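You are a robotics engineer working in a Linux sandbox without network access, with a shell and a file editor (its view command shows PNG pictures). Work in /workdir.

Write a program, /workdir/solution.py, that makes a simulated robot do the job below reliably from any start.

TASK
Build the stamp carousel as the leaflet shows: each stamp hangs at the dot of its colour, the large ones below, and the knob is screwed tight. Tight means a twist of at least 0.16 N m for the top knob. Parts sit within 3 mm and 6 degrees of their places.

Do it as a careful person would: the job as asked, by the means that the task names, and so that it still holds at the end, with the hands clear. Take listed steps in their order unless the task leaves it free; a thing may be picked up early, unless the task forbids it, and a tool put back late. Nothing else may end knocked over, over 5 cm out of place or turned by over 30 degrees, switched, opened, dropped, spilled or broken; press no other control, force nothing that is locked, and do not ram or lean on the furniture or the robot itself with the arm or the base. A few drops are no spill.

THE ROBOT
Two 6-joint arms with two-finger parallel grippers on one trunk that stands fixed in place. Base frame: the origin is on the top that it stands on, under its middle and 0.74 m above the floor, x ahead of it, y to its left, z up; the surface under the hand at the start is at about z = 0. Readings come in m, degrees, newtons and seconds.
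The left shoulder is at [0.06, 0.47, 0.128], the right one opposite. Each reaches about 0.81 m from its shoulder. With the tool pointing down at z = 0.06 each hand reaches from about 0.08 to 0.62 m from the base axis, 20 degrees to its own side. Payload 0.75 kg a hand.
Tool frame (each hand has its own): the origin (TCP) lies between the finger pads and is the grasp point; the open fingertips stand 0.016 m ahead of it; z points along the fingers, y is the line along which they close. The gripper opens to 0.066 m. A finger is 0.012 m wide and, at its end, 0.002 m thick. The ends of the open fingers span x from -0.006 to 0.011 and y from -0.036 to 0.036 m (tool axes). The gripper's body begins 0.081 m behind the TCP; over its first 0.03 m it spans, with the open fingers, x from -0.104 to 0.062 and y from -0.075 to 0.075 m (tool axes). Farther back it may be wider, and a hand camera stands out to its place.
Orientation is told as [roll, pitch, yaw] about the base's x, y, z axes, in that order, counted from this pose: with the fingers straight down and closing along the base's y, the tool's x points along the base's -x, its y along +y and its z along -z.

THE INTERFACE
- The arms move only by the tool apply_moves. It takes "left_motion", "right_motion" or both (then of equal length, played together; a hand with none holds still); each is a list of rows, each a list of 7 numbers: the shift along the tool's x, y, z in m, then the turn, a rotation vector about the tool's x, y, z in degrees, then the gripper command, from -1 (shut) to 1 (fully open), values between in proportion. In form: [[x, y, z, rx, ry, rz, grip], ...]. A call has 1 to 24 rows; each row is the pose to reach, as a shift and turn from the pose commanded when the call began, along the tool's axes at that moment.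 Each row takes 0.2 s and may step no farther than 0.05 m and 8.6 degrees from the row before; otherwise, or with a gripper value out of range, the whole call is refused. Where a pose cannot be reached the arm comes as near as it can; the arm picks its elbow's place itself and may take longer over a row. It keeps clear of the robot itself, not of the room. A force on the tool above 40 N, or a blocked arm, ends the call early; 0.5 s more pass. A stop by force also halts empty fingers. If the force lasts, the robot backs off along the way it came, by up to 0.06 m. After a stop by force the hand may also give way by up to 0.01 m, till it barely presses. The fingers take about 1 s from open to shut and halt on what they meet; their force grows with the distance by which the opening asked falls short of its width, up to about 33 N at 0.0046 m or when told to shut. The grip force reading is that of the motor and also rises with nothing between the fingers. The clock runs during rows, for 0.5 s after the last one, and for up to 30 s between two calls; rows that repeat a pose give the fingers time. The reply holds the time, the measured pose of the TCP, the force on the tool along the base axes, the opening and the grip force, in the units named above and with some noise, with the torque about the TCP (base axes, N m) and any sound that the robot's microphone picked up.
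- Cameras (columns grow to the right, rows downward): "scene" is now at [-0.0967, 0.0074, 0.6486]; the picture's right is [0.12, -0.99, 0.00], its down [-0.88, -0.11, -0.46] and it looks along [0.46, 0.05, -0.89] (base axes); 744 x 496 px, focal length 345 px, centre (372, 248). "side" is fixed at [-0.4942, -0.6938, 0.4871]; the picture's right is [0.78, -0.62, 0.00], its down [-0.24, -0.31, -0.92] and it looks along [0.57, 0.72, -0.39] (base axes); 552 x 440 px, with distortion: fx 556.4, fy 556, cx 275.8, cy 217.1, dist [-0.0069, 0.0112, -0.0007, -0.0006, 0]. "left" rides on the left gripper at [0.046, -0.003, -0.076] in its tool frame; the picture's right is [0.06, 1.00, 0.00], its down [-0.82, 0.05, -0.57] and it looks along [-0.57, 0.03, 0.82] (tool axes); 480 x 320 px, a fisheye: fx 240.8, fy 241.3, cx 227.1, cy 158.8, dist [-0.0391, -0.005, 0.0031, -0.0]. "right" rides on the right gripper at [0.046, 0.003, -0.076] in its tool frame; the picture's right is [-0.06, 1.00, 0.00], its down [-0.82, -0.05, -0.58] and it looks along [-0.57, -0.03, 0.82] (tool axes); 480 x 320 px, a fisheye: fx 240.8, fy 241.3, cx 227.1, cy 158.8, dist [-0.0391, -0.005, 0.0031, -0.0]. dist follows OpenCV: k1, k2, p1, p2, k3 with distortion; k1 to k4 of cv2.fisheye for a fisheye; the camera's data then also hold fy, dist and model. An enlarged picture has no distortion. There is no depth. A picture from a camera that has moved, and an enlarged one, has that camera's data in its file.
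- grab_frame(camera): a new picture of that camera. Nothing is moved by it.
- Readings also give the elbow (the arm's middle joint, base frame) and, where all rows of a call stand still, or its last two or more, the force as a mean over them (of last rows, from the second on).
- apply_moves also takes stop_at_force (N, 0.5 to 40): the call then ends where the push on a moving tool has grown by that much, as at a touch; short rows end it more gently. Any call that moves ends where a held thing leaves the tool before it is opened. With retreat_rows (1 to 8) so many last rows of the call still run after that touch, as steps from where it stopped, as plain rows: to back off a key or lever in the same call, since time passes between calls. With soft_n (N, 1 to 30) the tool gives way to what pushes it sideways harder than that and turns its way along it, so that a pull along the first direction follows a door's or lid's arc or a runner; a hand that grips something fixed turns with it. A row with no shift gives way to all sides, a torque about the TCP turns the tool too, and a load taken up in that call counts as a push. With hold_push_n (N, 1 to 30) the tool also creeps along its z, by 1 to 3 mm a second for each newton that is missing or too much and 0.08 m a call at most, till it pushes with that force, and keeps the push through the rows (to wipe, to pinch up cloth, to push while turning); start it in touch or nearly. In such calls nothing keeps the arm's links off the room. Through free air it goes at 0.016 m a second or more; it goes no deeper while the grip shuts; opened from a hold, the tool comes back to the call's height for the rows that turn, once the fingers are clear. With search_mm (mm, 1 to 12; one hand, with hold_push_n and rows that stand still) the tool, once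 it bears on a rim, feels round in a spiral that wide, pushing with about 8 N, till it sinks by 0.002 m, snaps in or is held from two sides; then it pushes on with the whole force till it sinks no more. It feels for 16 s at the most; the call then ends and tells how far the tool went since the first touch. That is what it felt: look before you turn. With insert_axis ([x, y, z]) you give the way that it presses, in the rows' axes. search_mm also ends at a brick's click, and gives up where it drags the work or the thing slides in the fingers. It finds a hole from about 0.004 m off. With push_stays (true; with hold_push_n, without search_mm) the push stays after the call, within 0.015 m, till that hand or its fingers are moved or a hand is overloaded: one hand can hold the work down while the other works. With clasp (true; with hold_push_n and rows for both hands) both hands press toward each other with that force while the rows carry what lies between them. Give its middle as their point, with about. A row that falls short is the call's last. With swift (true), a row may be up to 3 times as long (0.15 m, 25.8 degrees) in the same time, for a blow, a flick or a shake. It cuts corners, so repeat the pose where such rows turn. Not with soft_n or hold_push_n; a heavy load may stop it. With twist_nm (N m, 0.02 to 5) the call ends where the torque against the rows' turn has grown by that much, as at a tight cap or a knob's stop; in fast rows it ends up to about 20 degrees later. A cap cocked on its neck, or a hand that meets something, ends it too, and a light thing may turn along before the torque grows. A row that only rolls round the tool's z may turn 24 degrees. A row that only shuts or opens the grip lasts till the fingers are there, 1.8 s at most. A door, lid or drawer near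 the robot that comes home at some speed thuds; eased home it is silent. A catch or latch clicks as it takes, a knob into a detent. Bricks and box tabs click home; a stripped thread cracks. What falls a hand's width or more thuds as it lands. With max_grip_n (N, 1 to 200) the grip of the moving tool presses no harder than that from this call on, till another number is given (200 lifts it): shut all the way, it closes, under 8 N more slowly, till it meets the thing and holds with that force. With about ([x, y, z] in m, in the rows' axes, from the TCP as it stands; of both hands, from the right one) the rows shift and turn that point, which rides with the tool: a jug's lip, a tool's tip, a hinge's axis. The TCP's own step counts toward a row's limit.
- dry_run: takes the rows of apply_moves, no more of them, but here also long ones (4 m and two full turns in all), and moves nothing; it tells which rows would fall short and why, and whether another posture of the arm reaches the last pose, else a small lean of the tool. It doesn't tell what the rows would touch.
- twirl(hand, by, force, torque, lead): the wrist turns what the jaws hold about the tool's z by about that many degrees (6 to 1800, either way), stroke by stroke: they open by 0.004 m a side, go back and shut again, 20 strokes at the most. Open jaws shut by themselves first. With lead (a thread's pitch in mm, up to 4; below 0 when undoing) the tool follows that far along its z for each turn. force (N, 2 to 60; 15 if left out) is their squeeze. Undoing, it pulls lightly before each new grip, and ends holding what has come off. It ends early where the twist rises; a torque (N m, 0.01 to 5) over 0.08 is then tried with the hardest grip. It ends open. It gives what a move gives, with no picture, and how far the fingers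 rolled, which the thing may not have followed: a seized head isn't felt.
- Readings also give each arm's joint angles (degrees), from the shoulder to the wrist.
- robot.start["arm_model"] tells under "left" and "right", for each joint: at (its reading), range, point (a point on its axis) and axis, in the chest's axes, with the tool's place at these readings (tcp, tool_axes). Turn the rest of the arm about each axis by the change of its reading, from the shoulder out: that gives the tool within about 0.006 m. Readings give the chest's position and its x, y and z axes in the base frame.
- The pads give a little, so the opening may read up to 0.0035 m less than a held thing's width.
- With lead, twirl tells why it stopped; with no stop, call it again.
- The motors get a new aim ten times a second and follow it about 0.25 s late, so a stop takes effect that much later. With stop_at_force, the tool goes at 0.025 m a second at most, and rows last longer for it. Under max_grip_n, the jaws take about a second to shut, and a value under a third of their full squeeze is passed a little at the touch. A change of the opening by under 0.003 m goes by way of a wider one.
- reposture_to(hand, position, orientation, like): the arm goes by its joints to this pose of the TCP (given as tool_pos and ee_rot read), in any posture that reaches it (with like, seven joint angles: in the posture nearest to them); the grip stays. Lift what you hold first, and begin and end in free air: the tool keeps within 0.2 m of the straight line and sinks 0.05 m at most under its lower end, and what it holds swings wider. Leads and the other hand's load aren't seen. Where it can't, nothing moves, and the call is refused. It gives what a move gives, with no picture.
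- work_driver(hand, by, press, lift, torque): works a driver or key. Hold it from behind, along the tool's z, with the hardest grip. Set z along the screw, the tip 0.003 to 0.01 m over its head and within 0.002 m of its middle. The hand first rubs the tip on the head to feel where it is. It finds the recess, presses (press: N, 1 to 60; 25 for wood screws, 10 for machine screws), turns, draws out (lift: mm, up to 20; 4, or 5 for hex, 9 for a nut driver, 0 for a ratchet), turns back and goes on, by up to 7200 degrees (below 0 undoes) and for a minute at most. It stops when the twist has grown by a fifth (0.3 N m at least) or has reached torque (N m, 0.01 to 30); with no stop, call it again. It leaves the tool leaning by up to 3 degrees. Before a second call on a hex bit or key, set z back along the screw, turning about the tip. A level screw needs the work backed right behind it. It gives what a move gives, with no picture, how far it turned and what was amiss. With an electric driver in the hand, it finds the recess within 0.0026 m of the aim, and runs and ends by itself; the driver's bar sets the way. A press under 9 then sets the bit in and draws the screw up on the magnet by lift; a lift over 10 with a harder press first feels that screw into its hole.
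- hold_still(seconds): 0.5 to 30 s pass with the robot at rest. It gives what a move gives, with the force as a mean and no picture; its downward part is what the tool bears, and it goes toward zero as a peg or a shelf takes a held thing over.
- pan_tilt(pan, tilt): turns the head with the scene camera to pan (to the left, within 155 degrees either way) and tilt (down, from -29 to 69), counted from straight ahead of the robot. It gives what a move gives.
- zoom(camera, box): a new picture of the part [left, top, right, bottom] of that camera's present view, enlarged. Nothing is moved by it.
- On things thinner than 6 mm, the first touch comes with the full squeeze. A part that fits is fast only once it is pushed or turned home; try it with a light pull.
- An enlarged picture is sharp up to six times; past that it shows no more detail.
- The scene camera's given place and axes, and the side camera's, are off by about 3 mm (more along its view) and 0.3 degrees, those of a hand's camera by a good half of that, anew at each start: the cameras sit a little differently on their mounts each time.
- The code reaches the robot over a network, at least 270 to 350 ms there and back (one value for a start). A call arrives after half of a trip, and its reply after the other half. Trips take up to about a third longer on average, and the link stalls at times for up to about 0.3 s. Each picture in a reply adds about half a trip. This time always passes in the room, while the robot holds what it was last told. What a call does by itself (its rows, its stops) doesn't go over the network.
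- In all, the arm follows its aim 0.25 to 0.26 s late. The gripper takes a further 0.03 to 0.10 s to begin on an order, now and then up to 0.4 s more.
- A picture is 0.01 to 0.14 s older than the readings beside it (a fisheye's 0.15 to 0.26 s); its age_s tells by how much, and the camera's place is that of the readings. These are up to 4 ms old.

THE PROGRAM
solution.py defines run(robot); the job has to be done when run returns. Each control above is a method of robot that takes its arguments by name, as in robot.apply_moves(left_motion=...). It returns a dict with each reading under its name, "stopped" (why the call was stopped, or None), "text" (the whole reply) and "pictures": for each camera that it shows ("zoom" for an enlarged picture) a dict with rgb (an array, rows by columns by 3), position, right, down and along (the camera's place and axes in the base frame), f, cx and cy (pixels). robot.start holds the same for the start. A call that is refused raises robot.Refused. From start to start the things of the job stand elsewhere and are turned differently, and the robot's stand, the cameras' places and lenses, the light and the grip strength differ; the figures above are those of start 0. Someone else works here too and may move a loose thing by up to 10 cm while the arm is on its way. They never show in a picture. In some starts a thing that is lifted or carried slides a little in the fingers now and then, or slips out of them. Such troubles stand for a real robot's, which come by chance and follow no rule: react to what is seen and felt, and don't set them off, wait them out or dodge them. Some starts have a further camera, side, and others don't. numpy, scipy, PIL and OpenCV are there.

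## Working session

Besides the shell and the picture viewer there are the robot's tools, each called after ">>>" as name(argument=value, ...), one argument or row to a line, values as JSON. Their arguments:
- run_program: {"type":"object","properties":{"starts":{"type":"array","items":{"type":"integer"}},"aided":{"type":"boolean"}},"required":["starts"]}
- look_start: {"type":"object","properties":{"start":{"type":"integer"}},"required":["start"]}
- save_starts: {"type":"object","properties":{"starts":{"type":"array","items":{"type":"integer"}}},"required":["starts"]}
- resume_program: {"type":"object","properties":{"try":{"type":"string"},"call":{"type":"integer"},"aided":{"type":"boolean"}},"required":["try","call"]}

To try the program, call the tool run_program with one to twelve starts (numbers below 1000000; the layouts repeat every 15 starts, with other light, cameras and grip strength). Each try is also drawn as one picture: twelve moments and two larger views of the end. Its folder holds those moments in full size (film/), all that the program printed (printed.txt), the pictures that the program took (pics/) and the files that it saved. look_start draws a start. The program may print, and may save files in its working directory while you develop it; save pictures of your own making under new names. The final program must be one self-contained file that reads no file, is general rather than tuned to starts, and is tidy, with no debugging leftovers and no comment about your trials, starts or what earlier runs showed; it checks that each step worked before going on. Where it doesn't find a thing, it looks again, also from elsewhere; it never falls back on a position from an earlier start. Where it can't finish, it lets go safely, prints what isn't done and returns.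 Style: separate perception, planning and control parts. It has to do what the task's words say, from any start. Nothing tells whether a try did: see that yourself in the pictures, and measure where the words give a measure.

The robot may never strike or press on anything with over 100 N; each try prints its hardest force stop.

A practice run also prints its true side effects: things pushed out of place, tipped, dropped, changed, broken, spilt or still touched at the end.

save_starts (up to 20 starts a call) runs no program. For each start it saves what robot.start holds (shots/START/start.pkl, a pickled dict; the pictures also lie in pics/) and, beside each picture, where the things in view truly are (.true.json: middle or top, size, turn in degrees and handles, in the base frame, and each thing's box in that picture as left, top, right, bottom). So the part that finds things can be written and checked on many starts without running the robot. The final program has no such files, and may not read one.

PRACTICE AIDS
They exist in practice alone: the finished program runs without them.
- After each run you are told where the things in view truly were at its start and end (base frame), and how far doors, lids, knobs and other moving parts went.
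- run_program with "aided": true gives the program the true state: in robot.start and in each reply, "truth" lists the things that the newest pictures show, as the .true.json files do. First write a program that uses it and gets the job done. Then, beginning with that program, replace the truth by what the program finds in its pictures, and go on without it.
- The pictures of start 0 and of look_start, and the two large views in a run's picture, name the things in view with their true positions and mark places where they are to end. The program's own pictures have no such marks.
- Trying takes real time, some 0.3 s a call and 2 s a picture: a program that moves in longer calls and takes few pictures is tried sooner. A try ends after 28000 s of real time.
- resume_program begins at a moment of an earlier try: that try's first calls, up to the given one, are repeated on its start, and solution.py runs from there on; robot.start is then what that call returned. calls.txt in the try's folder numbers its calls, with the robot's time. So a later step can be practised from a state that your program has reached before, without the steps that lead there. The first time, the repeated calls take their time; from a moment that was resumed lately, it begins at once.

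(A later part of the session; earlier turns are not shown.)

```bash
cd /workdir && cat src/70_arm.py src/75_handling.py
```

```text
# =============================================================================
# Control: one arm with its gripper and camera
# =============================================================================


class Setback(Exception):
    """A step did not work as planned."""


class Arm:
    """Moves a hand to true poses, making up for sag and friction in the joints."""

    SAG = np.array([0, -0.165, -0.19, -0.5, -0.6, 0]) * DEG
    FRICTION = np.array([0.26, 0.14, 0.04, 0.05, 0.1, 0.12]) * DEG
    FRICTION_PER_LOAD = np.array([0, 0.078, 0.12, 0, 0, 0]) * DEG

    def __init__(self, robot, world, hand):
        self.robot, self.world, self.hand = robot, world, hand
        self.tool, self.camera = world.tools[hand], world.cameras[hand]
        self.chain = self.tool.chain
        self.command = self.tool.reading
        self.in_step = False
        self.opening = self.girth = OPEN_WIDTH
        self.trim = np.zeros(6)
        self.twist = 0.0

    @property
    def pose(self):
        return self.tool.pose

    @property
    def load(self):
        return next((part for part in self.world.parts if part.parent is self.tool), None)

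    def upheld(self, q, drive=0):
        """The angles to command so that joints that move in the sense of drive come to rest at q."""
        load = self.chain.loads(q)
        return q + self.SAG * load + drive * (self.FRICTION + self.FRICTION_PER_LOAD * abs(load))

    def resync(self):
        """Makes the commanded pose known again; only in free air."""
        if not self.in_step:
            pose = self.chain.pose(self.upheld(self.tool.q))
            angles = Rotation.from_matrix(pose.R @ TOOL_DOWN).as_euler("xyz", degrees=True)
            self.tool.read(self.robot.reposture_to(hand=self.hand, position=pose.p.tolist(),
                                                   orientation=angles.tolist()))
            self.command, self.in_step = pose, True

    def rows(self, commands):
        """The argument that gives the robot poses as the motors read them, one row each."""
        grip = float(np.clip(2 * self.opening / OPEN_WIDTH - 1, -1, 1))
        rows, last = [], np.zeros(3)
        for pose in commands:
            step = self.command.inv() @ pose
            short_way = rotvec(step.R) / DEG
            last = min(short_way, short_way - 360 * unit(short_way), key=lambda v: norm(v - last))
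            rows.append([*step.p.tolist(), *last.tolist(), grip])
        return {f"{self.hand}_motion": rows}

    def hindrance(self, reply, commands):
        """What a reply tells of a row that failed, if any; that row's posture is then barred."""
        failed = re.search(r"(?:stopped in |\()row (\d+)(?:: .*short by| \().*", reply["text"])
        if failed:
            self.tool.barred.append(self.chain.joints(commands[:int(failed[1])][-1]))
        return reply.get("stopped") or (failed and f"the {self.hand} arm falls short {failed[0]}")

    def send(self, commands, **options):
        """Plays poses, and raises a setback if the move is cut short or the load is lost."""
        for batch in itertools.batched(commands, 24):
            reply = self.robot.apply_moves(**self.rows(batch), **options)
            self.tool.read(reply)
            self.command = batch[-1]
            self.twist = -np.dot(reply[f"{self.hand}_ft_torque"], self.tool.reading.axis)
            trouble = self.hindrance(reply, batch)
            if trouble or norm(self.command.p - self.tool.reading.p) > 0.04:
                trouble = trouble or f"the {self.hand} arm has not followed"
                self.command, self.in_step = self.chain.pose(self.upheld(self.tool.q)), False
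            if (part := self.load) and not self.feels_part():
                trouble = f"the {part.name} slipped out of the {self.hand} hand"
                self.world.lose(part)
                self.open_for(self.girth)
            if trouble:
                self.tool.read(self.robot.apply_moves(**self.rows([self.command])))
                raise Setback(trouble)

    @contextmanager
    def leaving_by(self, way):
        """Backs the hand out through the poses of way() if what is done within fails."""
        try:
            yield
        except Setback:
            self.glide(*way())
            raise

    def follow(self, path, **options):
        """Goes through motor angles, one row each."""
        commands, last, drive = [self.command], self.tool.q, np.zeros(6)
        for q in path:
            drive = np.clip(drive + (q - last) / (0.04 * DEG), -1, 1)
            aim = self.chain.pose(self.upheld(q, drive) + self.trim)
            commands += commands[-1].towards(aim, 0.045, 8.4 * DEG)
            last = q
        self.send(commands[1:], **options)

    def travel(self, goal, margin=0.015):
        """Goes to a pose by a way that keeps the hand and its load clear."""
        width = self.tool.width if self.load else max(self.tool.width, self.opening)
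        for _ in range(5):
            corners = Planner(self.world, self.hand, width, self.load, margin=margin).route(goal)
            path = [q for a, b in itertools.pairwise([self.tool.q, *corners])
                    if abs(b - a).max() > 1e-6
                    for q in joint_steps(self.chain, a, b, 0.025, 7 * DEG)]
            if not path or self.can_follow(path):
                return self.follow(path)
        raise Setback(f"the {self.hand} arm finds no way")

    def can_follow(self, path):
        poses = [self.chain.pose(self.upheld(q)) for q in path[::-(len(path) // 24 + 1)][::-1]]
        return not self.hindrance(self.robot.dry_run(**self.rows(poses)), poses)

    def glide(self, *poses, pace=0.008, **options):
        """Goes along straight lines through poses, at most pace metres a row."""
        self.follow([self.tool.joints(pose) for a, b in itertools.pairwise([self.pose, *poses])
                     for pose in a.towards(b, pace, 5 * DEG)], **options)

    def settle(self, pose, point, sideways, upright, tries=3):
        """Nudges a point of the tool to within so many mm of its place; how far off it stays."""
        goal = pose(point)
        for _ in range(tries):
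            now = self.pose
            miss, askew = goal - now(point), now.step_to(pose)[3:]
            if (norm(miss[:2]) < sideways * MM and abs(miss[2]) < upright * MM
                    and norm(askew) < 1.2 * DEG):
                break
            askew *= max(0, 1 - 0.25 * DEG / max(norm(askew), 1e-9))
            q = self.tool.joints(now.turned(askew, now(point)) + miss)
            self.follow([q])
            self.trim = np.clip(0.8 * self.trim + 0.2 * (q - self.tool.q), -0.3 * DEG, 0.3 * DEG)
        return norm(goal - self.pose(point))

    def roll(self, degrees):
        """Turns the wrist about the fingers' axis."""
        steps = np.linspace(0, degrees, 2 + int(abs(degrees) / 20))[1:]
        self.send([self.command @ Pose(R=turn(UP * step * DEG)) for step in steps])

    def grip(self, opening, force=None):
        self.opening = opening
        self.send([self.command], **({"max_grip_n": force} if force else {}))

    def open_for(self, girth):
        """Has the fingers open, in the next move, for a part that is so wide."""
        self.girth, self.opening = girth, opening_for(girth)

    def release(self):
        self.grip(opening_for(self.girth))

    def feels_part(self):
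        """Whether the fingers stand about as far apart as the part is wide."""
        return abs(self.tool.width + 1 * MM - self.girth) < 4 * MM

    def holds_well(self):
        """Whether the load sits in the fingers about as it is meant to."""
        part = self.load
        askew = min(norm(part.local.axis - leaning(0, lean * DEG)[2]) for lean in part.kind.leans)
        slid = norm(self.pose.inv()(part.handle) - part.kind.pad)
        return isinstance(part, Wheel) or (askew < 12 * DEG and slid < 7 * MM)


# =============================================================================
# Control: finding, taking and putting down parts
# =============================================================================

FIRM_GRIP = 25
LIGHT_GRIP = 6


class Handler:
    """Finds, takes and puts down parts with both arms."""

    def __init__(self, robot):
        self.robot, self.world = robot, World(robot)
        self.arms = {hand: Arm(robot, self.world, hand) for hand in self.world.tools}
        self.spots = []
        self.stamp_arm = None

    def nearest_arm(self, point):
        return min(self.arms.values(), key=lambda arm: norm(point - arm.chain.shoulder))

    def park(self, but=None):
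        """Takes hands out of each other's way and out of the head's view of the parts."""
        for arm in self.arms.values():
            towards = -np.sign(arm.chain.shoulder[1]) * 25 * DEG
            goal = Pose(flat(arm.chain.shoulder) + 0.25 * heading(towards) + UP * 0.18,
                        leaning(towards, 0))
            if arm.load:
                goal = carrying(arm.load.local, Pose(flat(goal.p) + UP * 0.1), towards)
            if arm is not but and norm(goal.p - arm.pose.p) > 0.02:
                arm.travel(goal, margin=0.025)
                arm.resync()

    # -- looking

    def survey(self):
        """Finds the parts with the head, and lets each hand find its own true place from them."""
        world = self.world
        self.robot.pan_tilt(pan=0, tilt=68)
        for _ in range(2):
            if world.leaflet.lost:
                world.find_leaflet(world.overhead.view())
            world.search_table(undisturbed=True)
            if world.leaflet.lost or world.missing:
                self.park()
        self.find(world.foot)
        for arm in self.arms.values():
            self.orient(arm)
        self.note_places()

    def orient(self, arm):
        world = self.world
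        world.sight_fingers(arm.hand)
        parts = [part for part in world.kit if part.loose and part.bearer
                 and self.nearest_arm(part.pose.p) is arm] or [world.foot]
        towards = bearing(np.mean([part.pose.p for part in parts], axis=0) - arm.chain.shoulder)
        self.park(but=arm)
        for height in (0.135, 0.18):
            arm.travel(Pose(flat(arm.chain.shoulder) + 0.235 * heading(towards) + UP * height,
                            leaning(towards, -8 * DEG)), margin=0.035)
            arm.resync()
            if world.sight(arm.camera.view(), *parts, least=0.45):
                return
        raise Setback(f"the {arm.hand} hand does not see the parts")

    def note_places(self):
        """Notes the pegs, and the level spots that parts leave free for putting others down."""
        world = self.world
        world.fixtures += [(PEG, part.pose) for part in (world.short_sleeve, world.long_sleeve,
                                                         *world.wheels) if part.loose]
        homes = [stamp.pose.p for wheel in world.wheels for stamp in wheel.stamps if stamp.loose]
        if not homes:
            raise Setback("no stamp shows")
        self.spots = [(0, home) for home in homes]
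        if world.large_wheel.loose:
            self.spots += [(3, world.large_wheel.pose(0.045 * heading(k))) for k in range(6)]
        self.stamp_arm = self.nearest_arm(np.mean(homes, axis=0))

    def take_stock(self, parts):
        """Counts those parts as lost that are no longer at their places."""
        if self.world.unseen(parts):
            self.park()
            for part in self.world.unseen(parts):
                self.world.lose(part)

    def find(self, *wanted):
        """Looks for missing parts with the head; if none of the wanted shows, with the hands too."""
        world = self.world
        if all(part.lost for part in wanted) or (world.missing and not world.searched):
            self.park()
            world.search()
        places = [flat(part.pose.p) for part in (wanted[0], world.foot)]
        for place, arm in itertools.product(places, self.arms.values()):
            for pose in lookouts(world, arm.hand, place):
                if not all(part.lost for part in wanted):
                    return
                self.spot_from(arm, pose, place)
        if all(part.lost for part in wanted):
            raise Setback(f"the {wanted[0].name} is nowhere to be seen")

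    def spot_from(self, arm, pose, place):
        if not arm.load:
            self.park(but=arm)
            arm.travel(pose, margin=0.025)
            self.world.spot(arm.camera.view(), self.world.missing, place + UP * BOARD_TOP / 2, 0.12)

    def look_closer(self, part):
        """Looks at a toppled part from the side, for the height and the way that it lies."""
        arm = self.nearest_arm(part.middle)
        if part.kind.reversible and part.pose.axis @ (part.middle - arm.chain.shoulder) < 0:
            part.turn_over()
        self.park(but=arm)
        for pose in lookouts(self.world, arm.hand, part.middle):
            arm.travel(pose, margin=0.02)
            if self.world.sight(arm.camera.view(part.skin, 0.02), part, slack=part.sway(3, 4)):
                return

    def check_load(self, arm, view):
        """Looks how the held part sits in the fingers."""
        part = arm.load
        part.loosen(part.sway(0.3, 0.5))
        if not any(self.world.sight(view, part, slack=part.sway(*slack), least=0.5)
                   for slack in ((3, 6), (5, 15))):
            raise Setback(f"the {part.name} does not show in the fingers")

    # -- taking and putting down

    def fetch(self, part, goal, arms):
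        """Gets a part into one of some arms, held so that it can be stood at a point; that arm.

        A part that lies awkwardly, or beyond these arms, is first put down on a free spot.
        """
        world, kind = self.world, part.kind
        for _ in range(4):
            if part.held:
                arm = self.arms[part.parent.hand]
                if arm in arms and arm.holds_well():
                    return arm
                self.set_down(arm)
            self.find(part)
            if part.fitted:
                raise Setback(f"the {part.name} has dropped into its place")
            if not part.standing:
                self.look_closer(part)
            direct = (part.standing or kind.reversible) and plan_grasp(
                world, [arm.hand for arm in arms], part, kind.leans, [(0, goal)])
            plan = (direct
                    or plan_grasp(world, self.arms, part, (*kind.leans, 25, 45, -25), self.spots)
                    or plan_grasp(world, self.arms, part))
            if not plan:
                world.lose(part)
                break
            arm = self.arms[plan[0]]
            self.take(arm, part, plan[1])
            if direct:
                return arm
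            self.set_down(arm)
        raise Setback(f"there is no way to take the {part.name}")

    def take(self, arm, part, grasp, lift=0.022):
        """Takes a part with a grasp, corrected by a look from close by."""
        hold = grasp.pose.inv() @ part.pose
        self.park(but=arm)
        arm.open_for(grasp.width)
        arm.travel(grasp.poised)
        slack = spread([4, 4, 0.1], [0.1, 0.1, 3 * (isinstance(part, Wheel) or not part.standing)])
        if not self.world.sight(arm.camera.view(part.skin, 0.012), part, slack=slack):
            self.world.lose(part)
            raise Setback(f"the {part.name} is not where it was")
        pose = part.pose @ hold.inv()
        with arm.leaving_by(lambda: [pose + grasp.way_off]):
            arm.glide(pose + UP * 0.5 * MM)
            arm.settle(pose, part.kind.pad, 1.3, 1.3)
            arm.grip(0, FIRM_GRIP)
            if not arm.feels_part():
                arm.grip(opening_for(max(grasp.width, arm.tool.width - 7 * MM)))
                self.world.lose(part)
                raise Setback(f"the fingers missed the {part.name}")
            part.attach(arm.tool)
            part.local = part.local + [0, -arm.pose.inv()(part.middle)[1], 0]
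            part.loosen(part.sway(0.7, 1))
            arm.glide(arm.pose + unit(grasp.way_off) * lift, pace=0.006)

    def set_down(self, arm):
        """Puts the held part down on the best free spot."""
        part = arm.load
        self.park(but=arm)
        place = resting_place(self.world, part, opening_for(arm.girth), self.spots)
        arm.travel(place @ part.local.inv() + HOVER)
        with suppress(Setback):
            self.check_load(arm, arm.camera.view(part.skin, 0.015))
        pose = place @ part.local.inv()
        arm.glide(pose + UP * 5.5 * MM)
        arm.glide(pose + UP * -0.5 * MM, pace=0.003)
        part.attach(self.world.table)
        part.local = place + flat(part.pose.p - place.p)
        part.loosen(spread([1.5, 1.5, 0.5], [0, 0, 2] if part.standing else 2))
        arm.release()
        arm.glide(arm.pose + UP * 0.02 + arm.pose.axis * -0.02)
```

```bash
cd /workdir && cat src/80_steps.py src/90_job.py
```

```text
# =============================================================================
# Control: the steps of the leaflet
# =============================================================================


class Threader:
    """Puts sleeves, wheels and the knob over the post."""

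    OVERLAP = 7.5 * MM

    def __init__(self, handler):
        self.handler, self.world, self.foot = handler, handler.world, handler.world.foot
        self.arm = self.part = self.towards = self.aside = None

    def at(self, height, aside=(0, 0, 0)):
        """The tool's pose that has the held part on the post's line at a height."""
        return carrying(self.part.local, Pose(self.foot.pose(UP * height) + aside), self.towards)

    def look(self):
        """Sees the held part and the post's tip from the hand and from the head."""
        world, tip = self.world, self.foot.pose(UP * POST_TOP)
        view = self.arm.camera.view([tip + UP * 0.045, tip - UP * 0.02], 0.025)
        self.handler.check_load(self.arm, view)
        seen = world.sight(view, self.foot, slack=spread([2, 2, 0], 0))
        if world.small_wheel.fitted:
            seen = world.sight_wheel(view, world.small_wheel) or seen
        else:
            world.sight(world.overhead.view(self.part.skin, 0.01), self.part)
        if not seen and not isinstance(self.part, Wheel):
            raise Setback(f"the post does not show under the {self.part.name}")

    def start(self, part):
        """Gets a part's bore over the post's tip."""
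        handler, world, foot = self.handler, self.world, self.foot
        arm = handler.fetch(part, foot.pose(UP * (POST_TOP + 0.008)), handler.arms.values())
        self.arm, self.part = arm, part
        foot.loosen(spread([1, 1, 0], 0))
        world.sight(world.overhead.view(foot.skin, 0.005), foot, slack=spread([5, 5, 0], 0))
        self.towards = Planner(world, arm.hand, load=part, ignoring=[foot]).best_facing(
            Pose(foot.pose(UP * (POST_TOP + 0.01))))[1]
        arm.travel(self.at(POST_TOP + 0.022))
        self.check_load()
        for _ in range(2):
            arm.glide(self.at(POST_TOP + 0.007))
            for _ in range(2):
                self.look()
                arm.settle(self.at(POST_TOP + 0.006), part.local.p, 1.0, 2, tries=2)
            with arm.leaving_by(self.way_up):
                if self.feel_in():
                    return
            arm.glide(*self.way_up())
        raise Setback(f"the {part.name} does not go over the post")

    def feel_in(self):
        """Comes down on the tip and rubs round in a spiral till the part sinks; whether it did."""
        spiral = [(0.8 + 0.11 * a) * MM * heading(a) for a in np.arange(27) * 40 * DEG]
        for asides in [[np.zeros(3)], *itertools.batched(spiral, 3)]:
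            self.arm.glide(*(self.at(POST_TOP - self.OVERLAP, a) for a in asides), pace=0.003)
            self.aside = np.mean(asides, axis=0)
            if self.started:
                self.check_load()
                break
        return self.started

    @property
    def started(self):
        bottom = self.foot.pose.inv()(self.part.pose.p)
        return bottom[2] < POST_TOP - 4 * MM and norm(bottom[:2]) < 5 * MM

    def check_load(self):
        self.handler.check_load(self.arm, self.arm.camera.view(self.part.skin, 0.01))

    def way_up(self):
        return [self.arm.pose + UP * max(POST_TOP + 0.015 - self.part.pose.p[2], 0.01)]

    def thread(self, part):
        """Leads a sleeve or wheel down the post in a light grip, and sees that it is seated."""
        world, foot = self.world, self.foot
        self.start(part)
        arm = self.arm
        clearance = Planner(world, arm.hand, opening_for(arm.girth), ignoring=[part], margin=0.003)
        heights = np.arange(part.kind.seat + 3, 160, 3) * MM
        lowest = max([heights[0]] + [h + 3 * MM for h in heights
                                     if clearance.cost(self.at(h)) > UNFIT])
        with arm.leaving_by(self.way_up):
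            arm.grip(0, LIGHT_GRIP)
            self.lower(lowest)
        seat = Pose(UP * part.kind.seat * MM, turn(UP * (part.pose.yaw - foot.pose.yaw)))
        part.place(foot, seat, spread(0.2, [0.4, 0.4, 4 * isinstance(part, Wheel)]))
        arm.release()
        back = -unit(flat(arm.pose.axis))
        arm.glide(arm.pose + 0.02 * back + UP * 0.01, arm.pose + 0.05 * back + UP * 0.035, pace=0.012)
        self.handler.park()
        if not world.sight(world.overhead.view(part.skin, 0.01), part, least=0.45):
            world.lose(part)
            raise Setback(f"the {part.name} does not show on its seat")

    def stand_knob(self):
        """Leaves the knob standing on the start of its thread."""
        knob = self.world.knob
        self.start(knob)
        knob.place(self.foot, Pose(UP * KNOB.seat * MM), spread([0.4, 0.4, 1.5], [1, 1, 0]))
        self.arm.release()
        self.arm.glide(self.arm.pose + HOVER)

    def lower(self, lowest):
        """Goes down in short stretches, feeling sideways where the part catches."""
        catches = 0
        while (height := self.part.pose.p[2]) > lowest + 5 * MM:
            if catches > 6:
                self.arm.grip(0, FIRM_GRIP)
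                raise Setback(f"the {self.part.name} sticks on the post")
            stretch = 0.007 if catches else 0.012 if height > 0.16 else 0.03
            feeler = 2 * MM * heading(2.5 * catches) * (catches > 0)
            goal = max(lowest, height - stretch)
            self.arm.glide(self.at(goal, self.aside + feeler), pace=0.005)
            if height > 0.16:
                self.check_load()
            catches = catches + 1 if self.part.pose.p[2] > goal + 3.5 * MM else 0


class Hanger:
    """Hangs the stamps of one wheel."""

    def __init__(self, handler, wheel):
        self.handler, self.world, self.wheel = handler, handler.world, wheel
        self.arm = handler.stamp_arm
        self.plan = Hanging(self.world, self.arm.hand, wheel)
        self.stamp = self.towards = None

    def at(self, *where):
        return carrying(self.stamp.local, self.plan.place(*where), self.towards)

    def look(self):
        """Sees the held stamp and the wheel in one picture."""
        view = self.arm.camera.view([self.wheel.pose.p, *self.stamp.skin], 0.025)
        if self.stamp.held:
            self.handler.check_load(self.arm, view)
        if not self.world.sight_wheel(view, self.wheel):
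            raise Setback(f"the {self.wheel.name} does not stand as expected")
        return view

    def way_out(self):
        if not self.stamp.held:
            return [self.arm.pose + HOVER]
        angle = wrap(bearing(self.stamp.pose.p - self.wheel.pose.p) - self.plan.station)
        return [self.at(angle, self.wheel.plate.seat + 2 * MM), self.at(angle, self.plan.outside)]

    def due(self, but=None):
        """The stamps to deal with next: those in hand come first, toppled and lost ones last."""
        def rank(s):
            return [s.held, s.fitted, s.loose and s.standing, s.loose, True].index(True)

        undone = [s for s in self.wheel.stamps if s is not but and not self.wheel.holds(s)]
        return [s for s in undone if rank(s) == min(map(rank, undone))]

    def choose(self):
        """The stamp to hang next, to set straight, or to turn the wheel by."""
        if not any(stamp.held or stamp.fitted for stamp in self.due()):
            self.handler.take_stock([stamp for wheel in self.world.wheels
                                     for stamp in wheel.stamps if stamp.loose])
            self.handler.find(*self.due())
        cost, stamp = self.plan.next_stamp(self.due())
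        if cost < UNFIT:
            return stamp
        if stamp.held:
            self.handler.set_down(self.handler.arms[stamp.parent.hand])
        crank = self.plan.crank(stamp)
        if crank is None:
            raise Setback(f"the slot of the {stamp.name} cannot be reached")
        return crank

    def hang_next(self):
        handler, arm, plan, wheel = self.handler, self.arm, self.plan, self.wheel
        stamp = self.stamp = self.choose()
        in_slot = stamp.fitted
        if in_slot:
            way = plan_grasp(self.world, [arm.hand], stamp, stamp.kind.leans)
            if not way:
                raise Setback(f"the {stamp.name} cannot be taken on the wheel")
            handler.take(arm, stamp, way[1], lift=6 * MM)
        else:
            handler.fetch(stamp, plan.place(0, plan.outside, 0.05).p, [arm])
        seat, entry = wheel.plate.seat, plan.angle(stamp)
        release = plan.release_angle(stamp, self.due(but=stamp))
        planner = Planner(self.world, arm.hand, load=stamp, ignoring=[wheel, *wheel.stamps])
        self.towards = planner.best_facing(
            plan.place(release, seat, 0), plan.place((entry + release) / 2, seat),
            plan.place(entry, seat), plan.place(entry, seat if in_slot else plan.outside))[1]
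        if not in_slot:
            self.line_up()
        with arm.leaving_by(self.way_out):
            self.slide_home(release)
        self.let_go()

    def line_up(self):
        """Brings the stamp's neck before the mouth of its slot."""
        arm, plan, stamp = self.arm, self.plan, self.stamp
        arm.travel(self.at(plan.angle(stamp), plan.outside))
        self.look()
        mouth = self.at(plan.angle(stamp), self.wheel.plate.radius + 7 * MM)
        arm.glide(mouth)
        arm.settle(mouth, stamp.local(UP * 0.024), 1.5, 2)

    def slide_home(self, release):
        """Slides the neck in over the lips, turns the wheel with it, and lowers the head."""
        arm, plan, stamp, seat = self.arm, self.plan, self.stamp, self.wheel.plate.seat
        entry = plan.angle(stamp)
        arm.glide(*(self.at(angle, seat + 2.5 * MM) for angle in np.linspace(entry, release, 9)),
                  self.at(release, seat + 0.8 * MM, 6 * MM), pace=0.006)
        self.wheel.spin(release - entry)
        self.look()
        if norm(stamp.misfit[:2]) > 7 * MM:
            raise Setback(f"the {stamp.name} has not gone into its slot")
        release = plan.angle(stamp)
        arm.settle(self.at(release, seat + 0.5 * MM, 5 * MM), stamp.local(UP * HEAD_BOTTOM), 0.9, 2)
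        arm.glide(self.at(release, seat + 0.5 * MM, 0), pace=0.003)

    def let_go(self):
        arm, stamp = self.arm, self.stamp
        stamp.attach(self.wheel)
        stamp.loosen(stamp.sway(1, 1.5))
        arm.release()
        arm.glide(arm.pose + UP * 0.028, pace=0.012)
        if not self.world.sight(self.look(), stamp, slack=stamp.sway(2, 5), least=0.5):
            self.world.lose(stamp)
        if not self.wheel.holds(stamp):
            raise Setback(f"the {stamp.name} does not hang right")


class Tightener:
    """Screws down the knob that stands on the post."""

    STROKE = 160
    HOME = 171.2 * MM
    TWIST = 0.3

    def __init__(self, handler):
        self.handler, self.world, self.knob = handler, handler.world, handler.world.knob
        self.arm = handler.nearest_arm(self.knob.handle)
        self.drags = []

    def round_knob(self, R):
        """The tool's pose, with axes near R, that is in line with the post and about the knob."""
        R = turn(swing(R[:, 2], -UP)) @ R
        return Pose(self.knob.handle - R @ KNOB.pad, R)

    def look(self):
        """Sees the knob, against the small wheel; how high it stands on the post."""
        world, knob = self.world, self.knob
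        view = self.arm.camera.view(world.small_wheel.skin, 0.005)
        world.foot.loosen(spread([1, 1, 0], [0, 0, 2]))
        knob.loosen(spread([0.1, 0.1, 1], 0.2))
        world.sight_wheel(view, world.small_wheel)
        if not world.sight(view, knob, slack=knob.sway(2, 3)):
            world.lose(knob)
            raise Setback("the knob does not show on the post")
        return knob.local.p[2]

    def pull_tight(self):
        """Turns on in small steps with a firm grip while the knob resists; whether it got tight."""
        arm, twists = self.arm, []
        arm.grip(0, FIRM_GRIP + 5)
        while len(twists) < 2 or (np.mean(twists[-2:]) > 0.06 and len(twists) < 24):
            arm.roll(3)
            twists.append(arm.twist - np.median(self.drags))
            if sum(twists[-3:]) / 3 >= self.TWIST:
                return True
        return False

    def run_down(self):
        """Turns the knob in a grip light enough to slip at the end, then pulls it tight."""
        arm, heights = self.arm, []
        for stroke in range(1, 25):
            stalled = stroke % 6 == 0 and heights[-1] > max(heights[-5] - 0.7 * MM, self.HOME)
            if not stalled:
                arm.grip((KNOB.grip_width + 10) * MM)
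            arm.roll(-self.STROKE / 2 - arm.tool.q[5] / DEG)
            self.drags.append(abs(arm.twist))
            heights.append(self.look())
            arm.settle(self.round_knob(arm.pose.R), KNOB.pad, 1.2, 1.5)
            if heights[-1] < self.HOME and self.pull_tight():
                return
            arm.grip(0, LIGHT_GRIP)
            arm.roll(self.STROKE / 2 - arm.tool.q[5] / DEG)
        raise Setback("the knob does not get tight")

    def tighten(self):
        arm, knob = self.arm, self.knob
        axes = leaning(bearing(knob.handle - arm.chain.shoulder), 0)
        self.handler.park(but=arm)
        arm.open_for(KNOB.grip_width * MM)
        arm.travel(self.round_knob(axes) + HOVER)
        self.look()
        try:
            arm.glide(self.round_knob(axes))
            self.run_down()
        finally:
            arm.release()
            arm.glide(arm.pose + HOVER)


class Job:
    """Works through the leaflet, and picks up the work again after a setback."""

    MOST_IDLE_STEPS = 12
    MOST_IDLE_SECONDS = 700

    def __init__(self, robot):
        self.robot, self.handler = robot, Handler(robot)
        self.world = self.handler.world
        self.inspected = []
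        self.tight = False

    def steps_left(self):
        """(what, how) for each step that is not done, in the leaflet's order."""
        handler, world = self.handler, self.world
        if not handler.stamp_arm:
            yield "finding the parts", handler.survey
        for sleeve, wheel in zip((world.short_sleeve, world.long_sleeve), world.wheels):
            for part in (sleeve, wheel):
                if not part.fitted:
                    yield f"putting on the {part.name}", partial(self.thread, part)
            names = [stamp.name for stamp in wheel.stamps if not wheel.holds(stamp)]
            if wheel not in self.inspected:
                if names:
                    yield f"hanging the {', '.join(names)}", partial(self.hang_next, wheel)
                yield f"checking the {wheel.name}", partial(self.inspect, wheel)
        if not world.knob.fitted:
            yield "putting on the knob", self.start_knob
        if not self.tight:
            yield "tightening the knob", self.tighten

    def progress(self):
        """A count that grows as the job gets on."""
        return len(self.inspected) + sum(
            part.bearer.holds(part) if isinstance(part.bearer, Wheel) else part.fitted
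            for part in self.world.kit)

    def review(self):
        """Steps back and looks at how things now stand."""
        self.handler.park()
        if not self.world.foot.lost:
            self.world.review_carousel()
        self.handler.take_stock([part for part in self.world.kit if part.loose and part.bearer])

    def thread(self, part):
        self.review()
        Threader(self.handler).thread(part)

    def hang_next(self, wheel):
        Hanger(self.handler, wheel).hang_next()

    def inspect(self, wheel):
        self.review()
        self.handler.take_stock(wheel.stamps)
        if any(stamp.lost for stamp in wheel.stamps):
            raise Setback(f"a stamp is missing from the {wheel.name}")
        self.inspected.append(wheel)

    def start_knob(self):
        Threader(self.handler).stand_knob()

    def tighten(self):
        Tightener(self.handler).tighten()
        self.tight = True

    def recover(self):
        self.review()
        if not self.world.searched:
            self.world.search()

    def finish(self):
        """Puts down whatever is held, takes the hands clear and tells how the job stands."""
        for _ in range(3):
            with suppress(Setback, self.robot.Refused):
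                for arm in self.handler.arms.values():
                    if arm.load:
                        self.handler.set_down(arm)
                self.handler.park()
        left = [what for what, _ in self.steps_left()]
        print("Not done: " + "; ".join(left) if left else "The carousel is built and the knob is tight.")

    def attempt(self, after_setback):
        """Tries the next step; whether it went well."""
        try:
            if after_setback:
                self.recover()
            _, step = next(self.steps_left())
            step()
        except (Setback, self.robot.Refused, ValueError) as trouble:
            print(f"Setback: {trouble}")
            return False
        return True

    def run(self):
        """Takes steps till the job is done or has not got on for long."""
        best, since, idle_steps, went_well = 0, self.world.clock, 0, True
        while (any(self.steps_left()) and idle_steps < self.MOST_IDLE_STEPS
               and self.world.clock - since < self.MOST_IDLE_SECONDS):
            went_well = self.attempt(after_setback=not went_well)
            idle_steps += 1
            if self.progress() > best:
                best, since, idle_steps = self.progress(), self.world.clock, 0
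        self.finish()


def run(robot):
    Job(robot).run()
```

```bash
cd /workdir && cat src/50_survey.py
```

```text
# =============================================================================
# Perception: finding parts on the table
# =============================================================================


def likely_places(view, shape, stance, middle, reach, count):
    """The poses, shifted from stance to within reach of middle, that lie best on the edges."""
    pitch, cell = max(2 * MM, shape.size / 25 if shape.size < 0.2 else 4 * MM), 40
    cells = int(np.ceil(2 * reach / (pitch * cell)))
    ticks = (np.arange(cells * cell) - (cells * cell - 1) / 2) * pitch
    grid = flat(middle) + np.dstack([*np.meshgrid(ticks, ticks), np.zeros((len(ticks),) * 2)])
    blur = max(1.0, 0.6 * pitch * view.focal[0] / norm(middle - view.pose.p))
    field = cv2.GaussianBlur(view.ridges, (0, 0), blur) * blur * 2.5
    field[[0, -1]] = field[:, [0, -1]] = 0
    score = np.zeros(grid.shape[:2], np.float32)
    for row, column in itertools.product(range(0, len(ticks), cell), repeat=2):
        window = np.s_[row:row + cell, column:column + cell]
        centre = grid[window].mean((0, 1))
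        outline = Outline(view, [(shape, stance + centre)])
        if len(outline) < 30:
            continue
        chosen = np.linspace(0, len(outline) - 1, 60).astype(int)
        pixels = view.project(outline.points[chosen, None] + (grid[window] - centre).reshape(-1, 3))
        nx, ny = outline.normals[chosen].T
        match = np.einsum("nmk,kn->nm", sample(field, pixels), [nx * nx - ny * ny, 2 * nx * ny])
        score[window] = np.clip(match, 0, 0.8).mean(0).reshape(cell, cell)
    peaks = (score >= cv2.dilate(score, np.ones((9, 9)))) & (abs(grid - flat(middle)) < reach).all(2)
    return [(score[peaks][k], stance + grid[peaks][k]) for k in np.argsort(-score[peaks])[:count]]


class Part(Frame):
    """A thing of the job. It is lost, loose on the table, held by a hand, or fitted to its bearer."""

    def __init__(self, table, kind, bearer=None, colour=None):
        super().__init__(table, Pose(), np.zeros((6, 6)))
        self.kind, self.shape, self.bearer = kind, kind.shape, bearer
        self.colour = colour or kind.colours[0]
        self.name = f"{colour} {kind.name}" if colour else kind.name
        self.lost = True

    @property
    def loose(self):
        return not self.lost and isinstance(self.parent, Anchor)

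    @property
    def held(self):
        return isinstance(self.parent, Tool)

    @property
    def fitted(self):
        return self.parent is self.bearer

    @property
    def standing(self):
        return self.pose.tilt < 40 * DEG

    @property
    def middle(self):
        return self.pose(self.shape.middle)

    @property
    def skin(self):
        return self.pose(self.shape.skin)

    @property
    def handle(self):
        """The point by which it is gripped."""
        return self.pose(UP * self.kind.grip_height * MM)

    @property
    def seat(self):
        """The pose in which it is to be let go."""
        if isinstance(self.bearer, Wheel):
            return self.bearer.pose @ Pose(self.bearer.hook(self))
        return self.bearer.pose @ Pose(UP * self.kind.seat * MM)

    @property
    def misfit(self):
        """How far its handle is from where it is to be let go."""
        return self.handle - self.seat(UP * self.kind.grip_height * MM)

    def sway(self, shift, angle):
        """Covariance of a shift, and a turn about the handle."""
        carry = carry_twist(self.handle, self.pose.p)
        return carry @ spread(shift, angle) @ carry.T

    def turn_over(self):
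        """Counts the other end of a sleeve as its top."""
        self.local = self.local @ Pose(2 * self.shape.middle, turn([np.pi, 0, 0]))
        self.loosen(spread(1, 1))


class Wheel(Part):
    """A wheel with the stamps that belong on it; dots tells each slot's colour."""

    def __init__(self, table, kind, bearer, stamp_kind):
        super().__init__(table, kind, bearer)
        self.stamps = [Part(table, stamp_kind, self, colour) for colour in stamp_kind.colours]
        self.dots, self.dots_known = list(stamp_kind.colours), False
        self.plate = self.shape.pieces["plate"]

    def slot(self, stamp):
        """The direction of a stamp's slot in the wheel's frame."""
        return heading(2 * np.pi * self.dots.index(stamp.colour) / len(self.dots))

    def hook(self, stamp):
        """Where a stamp hangs, in the wheel's frame."""
        return self.slot(stamp) * self.plate.seat + UP * (self.plate.thick - HEAD_BOTTOM)

    def holds(self, stamp):
        """Whether a stamp hangs straight at the end of its slot."""
        return (stamp.fitted and norm(stamp.misfit[:2]) < 2.3 * MM
                and abs(stamp.misfit[2]) < 3 * MM and stamp.local.tilt < 4.5 * DEG)

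    def spin(self, angle):
        self.local = self.local @ Pose(R=turn(UP * angle))
        self.loosen(spread(0, [0, 0, 2 * bool(angle)]))

    def read_dots(self, view, outline):
        """Learns the dots' colours; later, tells from them whether it has spun by whole slots."""
        count = len(self.dots)
        unlike = np.zeros((count, count))
        for k in range(count):
            rim = self.pose(self.shape.pieces[f"dot{k}"].points)
            if (outline.names == f"dot{k}").sum() >= 0.9 * len(rim):
                seen = view.paint(rim, rim.mean(0))
                unlike[k] = [colour_gap(seen, name) for name in self.dots]
        if not self.dots_known:
            self.dots = [self.dots[k] for k in linear_sum_assignment(unlike)[1]]
            self.dots_known = True
            return False
        costs = np.array([np.trace(np.roll(unlike, -k, axis=1)) for k in range(count)])
        spun = int(np.argmin(costs)) if costs.min() < costs[0] - 0.25 else 0
        self.spin(-2 * np.pi * spun / count)
        return spun > 0


class World:
    """Everything that is known about the robot's hands, its cameras and the parts."""

    TILE = 0.16
    TILES = [np.array([x, y, 0.0]) for x in (0.11, -0.03, 0.36) for y in (0, -0.24, 0.24, -0.48, 0.48)]

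    def __init__(self, robot):
        self.belief = Belief()
        self.table = table = Anchor(self.belief, Pose())
        self.tools = {hand: Tool(self.belief, robot.start, hand) for hand in ("left", "right")}
        self.cameras = {hand: Camera(robot, hand, tool, spread(2, 0.2))
                        for hand, tool in self.tools.items()}
        head = Anchor(self.belief, View(robot.start["pictures"]["scene"]).pose)
        self.overhead = Camera(robot, "scene", head, spread([3, 3, 6], 0.35))
        self.fixtures = list(MAST)
        self.foot, self.leaflet = Part(table, FOOT), Part(table, LEAFLET)
        self.short_sleeve, self.long_sleeve, self.knob = (
            Part(table, kind, self.foot) for kind in (SHORT_SLEEVE, LONG_SLEEVE, KNOB))
        self.large_wheel = Wheel(table, LARGE_WHEEL, self.foot, LARGE_STAMP)
        self.small_wheel = Wheel(table, SMALL_WHEEL, self.foot, SMALL_STAMP)
        self.wheels = [self.large_wheel, self.small_wheel]
        self.parts = [frame for frame in self.belief.frames if isinstance(frame, Part)]
        self.kit = [part for part in self.parts if part is not self.leaflet]
        self.searched = False

    @property
    def clock(self):
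        return max(tool.clock for tool in self.tools.values())

    def solids(self, without=()):
        """(shape, pose) of the fixtures, the hands and the parts whose place is known."""
        hands = [(hand_shape(tool.width), tool.pose) for tool in self.tools.values()
                 if tool not in without]
        return self.fixtures + hands + [(part.shape, part.pose) for part in self.parts
                                        if not part.lost and part not in without]

    def lose(self, part):
        part.place(self.table, part.pose, np.zeros((6, 6)))
        part.lost, self.searched = True, False

    @property
    def missing(self):
        return [part for part in self.kit if part.lost]

    # -- following parts that are roughly where they are expected

    def screens(self, view, middle, size, without=()):
        """The solids that may hide some of a ball in a view."""
        tool = view.camera.parent
        solids = self.solids([tool, *without])
        if isinstance(tool, Tool):
            solids.append((Fingers(tool.width), tool.pose))
        ray = middle - view.pose.p
        return [(shape, pose) for shape, pose in solids
                for other in [pose(shape.middle) - view.pose.p]
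                if norm(other) - shape.size < norm(ray) + size
                and norm(unit(other) - unit(ray)) < size / norm(ray) + shape.size / norm(other)]

    def relate(self, view, frames, origin, size):
        """How frames move against the camera with the state's errors, and the doubt of that."""
        slopes = np.mean([f.slopes(origin) for f in frames], axis=0) - view.camera.slopes(origin)
        ray = origin - view.pose.p
        doubt = slopes @ self.belief.cov @ slopes.T + spread(0.2, 0.4 * MM / size / DEG)
        doubt[:3, :3] += np.outer(ray, ray) * (0.3 * MM / size) ** 2
        return slopes, doubt

    def accept(self, view, frames, fit, size):
        """Takes a fit into the belief."""
        slopes, before = self.relate(view, frames, fit.guess.p, size)
        after = np.linalg.inv(np.linalg.inv(before) + fit.info)
        step = after @ np.linalg.solve(fit.cov, fit.step)
        self.belief.correct(slopes, step, before, after)
        view.pose = view.camera.pose

    def sight(self, view, *parts, slack=None, least=0.55):
        """Fits parts to a view as one group; the fit, or None if they don't show there.

        slack is a further doubt about a single part, tried if it shows poorly where it should be.
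        """
        guess = Pose(np.mean([part.pose.p for part in parts], axis=0))
        middle = np.mean([part.middle for part in parts], axis=0)
        size = max(norm(part.middle - middle) + part.shape.size for part in parts)
        things = [(part.shape, part.pose + -guess.p) for part in parts]
        screens = self.screens(view, middle, size, parts)
        doubt = self.relate(view, parts, guess.p, size)[1]
        fit = fit_pose(view, things, guess, doubt, screens)
        strained = fit.step @ np.linalg.solve(doubt, fit.step) > 20
        if slack is not None and (fit.share < 0.85 or strained):
            other = fit_pose(view, things, guess, doubt + slack, screens, tries=5)
            if other.share >= max(least, fit.share + (-0.02 if strained else 0.08)):
                parts[0].loosen(slack)
                fit = other
        if fit.share < least or fit.support < (15 if parts[0].held else 25):
            return None
        self.accept(view, parts, fit, size)
        return fit

    def match(self, view, part, pose, cov, without=()):
        """Fits a part near a pose in a view, without taking it into the belief."""
        screens = self.screens(view, pose(part.shape.middle), part.shape.size, [part, *without])
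        return fit_pose(view, [(part.shape, Pose())], pose, cov, screens, tries=1)

    def unseen(self, parts):
        """Those parts that the head should see at their places, and does not."""
        view = parts and self.overhead.view(np.vstack([part.skin for part in parts]), 0.01)
        fits = [self.match(view, part, part.pose, spread([2.5, 2.5, 2], 1)) for part in parts]
        return [part for part, fit in zip(parts, fits) if len(fit.outline) > 35 and fit.share < 0.6]

    def sight_wheel(self, view, wheel):
        """Follows a wheel on the post; whether it shows, turned about as expected."""
        wheel.loosen(spread(0.05, [0.4, 0.4, 1]))
        self.foot.loosen(spread([0.3, 0.3, 0], 0))
        fit = self.sight(view, wheel, slack=spread(0.1, [0.5, 0.5, 5]), least=0.5)
        return bool(fit) and not wheel.read_dots(view, fit.outline)

    def review_carousel(self):
        """Finds the foot and the wheels on it again, after they may have been pushed or spun."""
        foot, view = self.foot, self.overhead.view(self.foot.skin, 0.04)
        foot.loosen(spread([1, 1, 0], 0))
        if not self.sight(view, foot, slack=spread([4, 4, 0], 0)):
            view = self.overhead.view(foot.skin, 0.12)
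            self.sight(view, foot, *(part for part in self.kit if part.parent is foot),
                       slack=spread([40, 40, 0], 0), least=0.4)
        for wheel in reversed(self.wheels):
            if wheel.fitted:
                best = max((self.match(view, wheel, wheel.pose @ stance, spread(2, [1, 1, 2]),
                                       wheel.stamps) for stance in wheel.kind.stances),
                           key=lambda fit: fit.support)
                wheel.spin(best.pose.yaw - wheel.pose.yaw)
                wheel.read_dots(view, best.outline)
                self.sight_wheel(view, wheel)

    def sight_fingers(self, hand):
        """Finds how a hand's camera sits from the fingers in its picture."""
        tool = self.tools[hand]
        fingers = Fingers(tool.width)
        view = self.cameras[hand].view(tool.pose(fingers.edges(None)[0]), 3 * MM)
        fit = fit_pose(view, [(fingers, Pose())], tool.pose,
                       self.relate(view, [tool], tool.pose.p, 1.0)[1])
        if fit.share > 0.6:
            self.accept(view, [tool], fit, 1.0)
        return fit.share > 0.6

    # -- finding parts that may be anywhere

    def find_leaflet(self, view):
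        """Finds the leaflet roughly, so that the hands can keep off it."""
        score, pose = max((place for stance in LEAFLET.stances for place in likely_places(
            view, LEAFLET.shape, stance, np.array([0.36, 0, 0]), 0.24, 1)), key=lambda p: p[0])
        self.leaflet.place(self.table, pose, np.zeros((6, 6)))
        self.leaflet.lost = score < 0.36

    def search_table(self, undisturbed=False):
        """Looks over the table for the missing parts, tile by tile."""
        tiles = list(self.TILES)
        while tiles and self.missing:
            tiles.sort(key=lambda tile: 0 if undisturbed else norm(tile - self.missing[0].pose.p))
            middle = tiles.pop(0) + UP * BOARD_TOP * (1 if undisturbed else 0.5)
            view = self.overhead.view(middle + UP * 0.022, self.TILE + 0.01)
            self.spot(view, self.missing, middle, self.TILE, undisturbed)

    def search(self):
        """Looks for missing parts on their seats, on the table and on top of the wheels."""
        self.searched = True
        for part in self.missing:
            if part.bearer and not part.bearer.lost and norm(part.misfit[:2]) < 0.1:
                self.spot(self.overhead.view(part.seat(part.shape.skin), 0.02), [part],
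                          part.seat.p, 0.006, undisturbed=True)
                if not part.lost:
                    part.attach(part.bearer)
        self.search_table()
        for wheel in self.wheels:
            if wheel.fitted and self.missing:
                self.spot(self.overhead.view(wheel.skin, 0.03), self.missing,
                          wheel.pose(UP * wheel.plate.thick), wheel.plate.radius + 0.02)

    def spot(self, view, parts, middle, reach, undisturbed=False):
        """Finds lost parts that rest at the level of middle, and within reach of it, in a view.

        Undisturbed parts stand at just that level; others may lie, and be a little higher or lower.
        """
        for toppled in (False,) if undisturbed else (False, True):
            finds = []
            for kind in dict.fromkeys(part.kind for part in parts if part.lost):
                alike = [part for part in parts if part.lost and part.kind is kind]
                level, give = (0, 0.3) if kind is FOOT else (middle[2], 0.5 if undisturbed else 5)
                stances = [s + UP * level for s in (kind.toppled if toppled else kind.stances)]
                cov = spread([100, 100, give], [0.4 * give, 0.4 * give, 10 * (len(stances) > 1)])
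                finds += [(self.merit(view, part, fit), part, fit, cov)
                          for fit in self.fits(view, alike, stances, middle, reach)
                          for part in alike]
            for merit, part, fit, cov in sorted(finds, key=lambda find: -find[0]):
                if merit > 0.58 and part.lost and self.vacant(fit.pose(part.shape.skin)):
                    self.enter(view, part, fit, cov)

    def fits(self, view, alike, stances, middle, reach):
        """Fits of parts of one kind at their likeliest places in a view."""
        shape, count = alike[0].shape, len(alike) + 3 + len(stances) // 4
        places = [place for stance in stances
                  for place in likely_places(view, shape, stance, middle, reach, 16)]
        places = (pose for score, pose in sorted(places, key=lambda place: -place[0])
                  if score > 0.27 and self.vacant(pose(shape.skin)))
        angle = min(2.5 * MM / shape.size / DEG, 5)
        cov = spread([1.5, 1.5, 2], [angle / 3, angle / 3, angle])
        return [self.match(view, alike[0], pose, cov) for pose in itertools.islice(places, count)]

    def vacant(self, skin):
        """Whether a part with this surface would keep out of all that is known."""
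        return gaps(skin, self.solids()).min() > -3.5 * MM

    @staticmethod
    def merit(view, part, fit):
        """How well a fit suits a part, by its edges and its colour."""
        if fit.support < 0.35 * len(part.shape.edges(fit.pose.inv()(view.pose.p))[0]):
            return 0
        if part.colour is None:
            return fit.share
        rim = fit.outline.points[fit.outline.names == "body"]
        if len(rim) < 12:
            return 0
        seen = view.paint(rim, fit.pose(part.shape.pieces["body"].middle))
        if min(part.kind.colours, key=lambda name: colour_gap(seen, name)) != part.colour:
            return 0
        return fit.share - colour_gap(seen, part.colour)

    def enter(self, view, part, fit, cov):
        """Takes a part as found."""
        part.place(self.table, fit.guess, cov)
        part.lost = False
        self.accept(view, [part], fit, part.shape.size)
        if isinstance(part, Wheel):
            part.read_dots(view, fit.outline)
```

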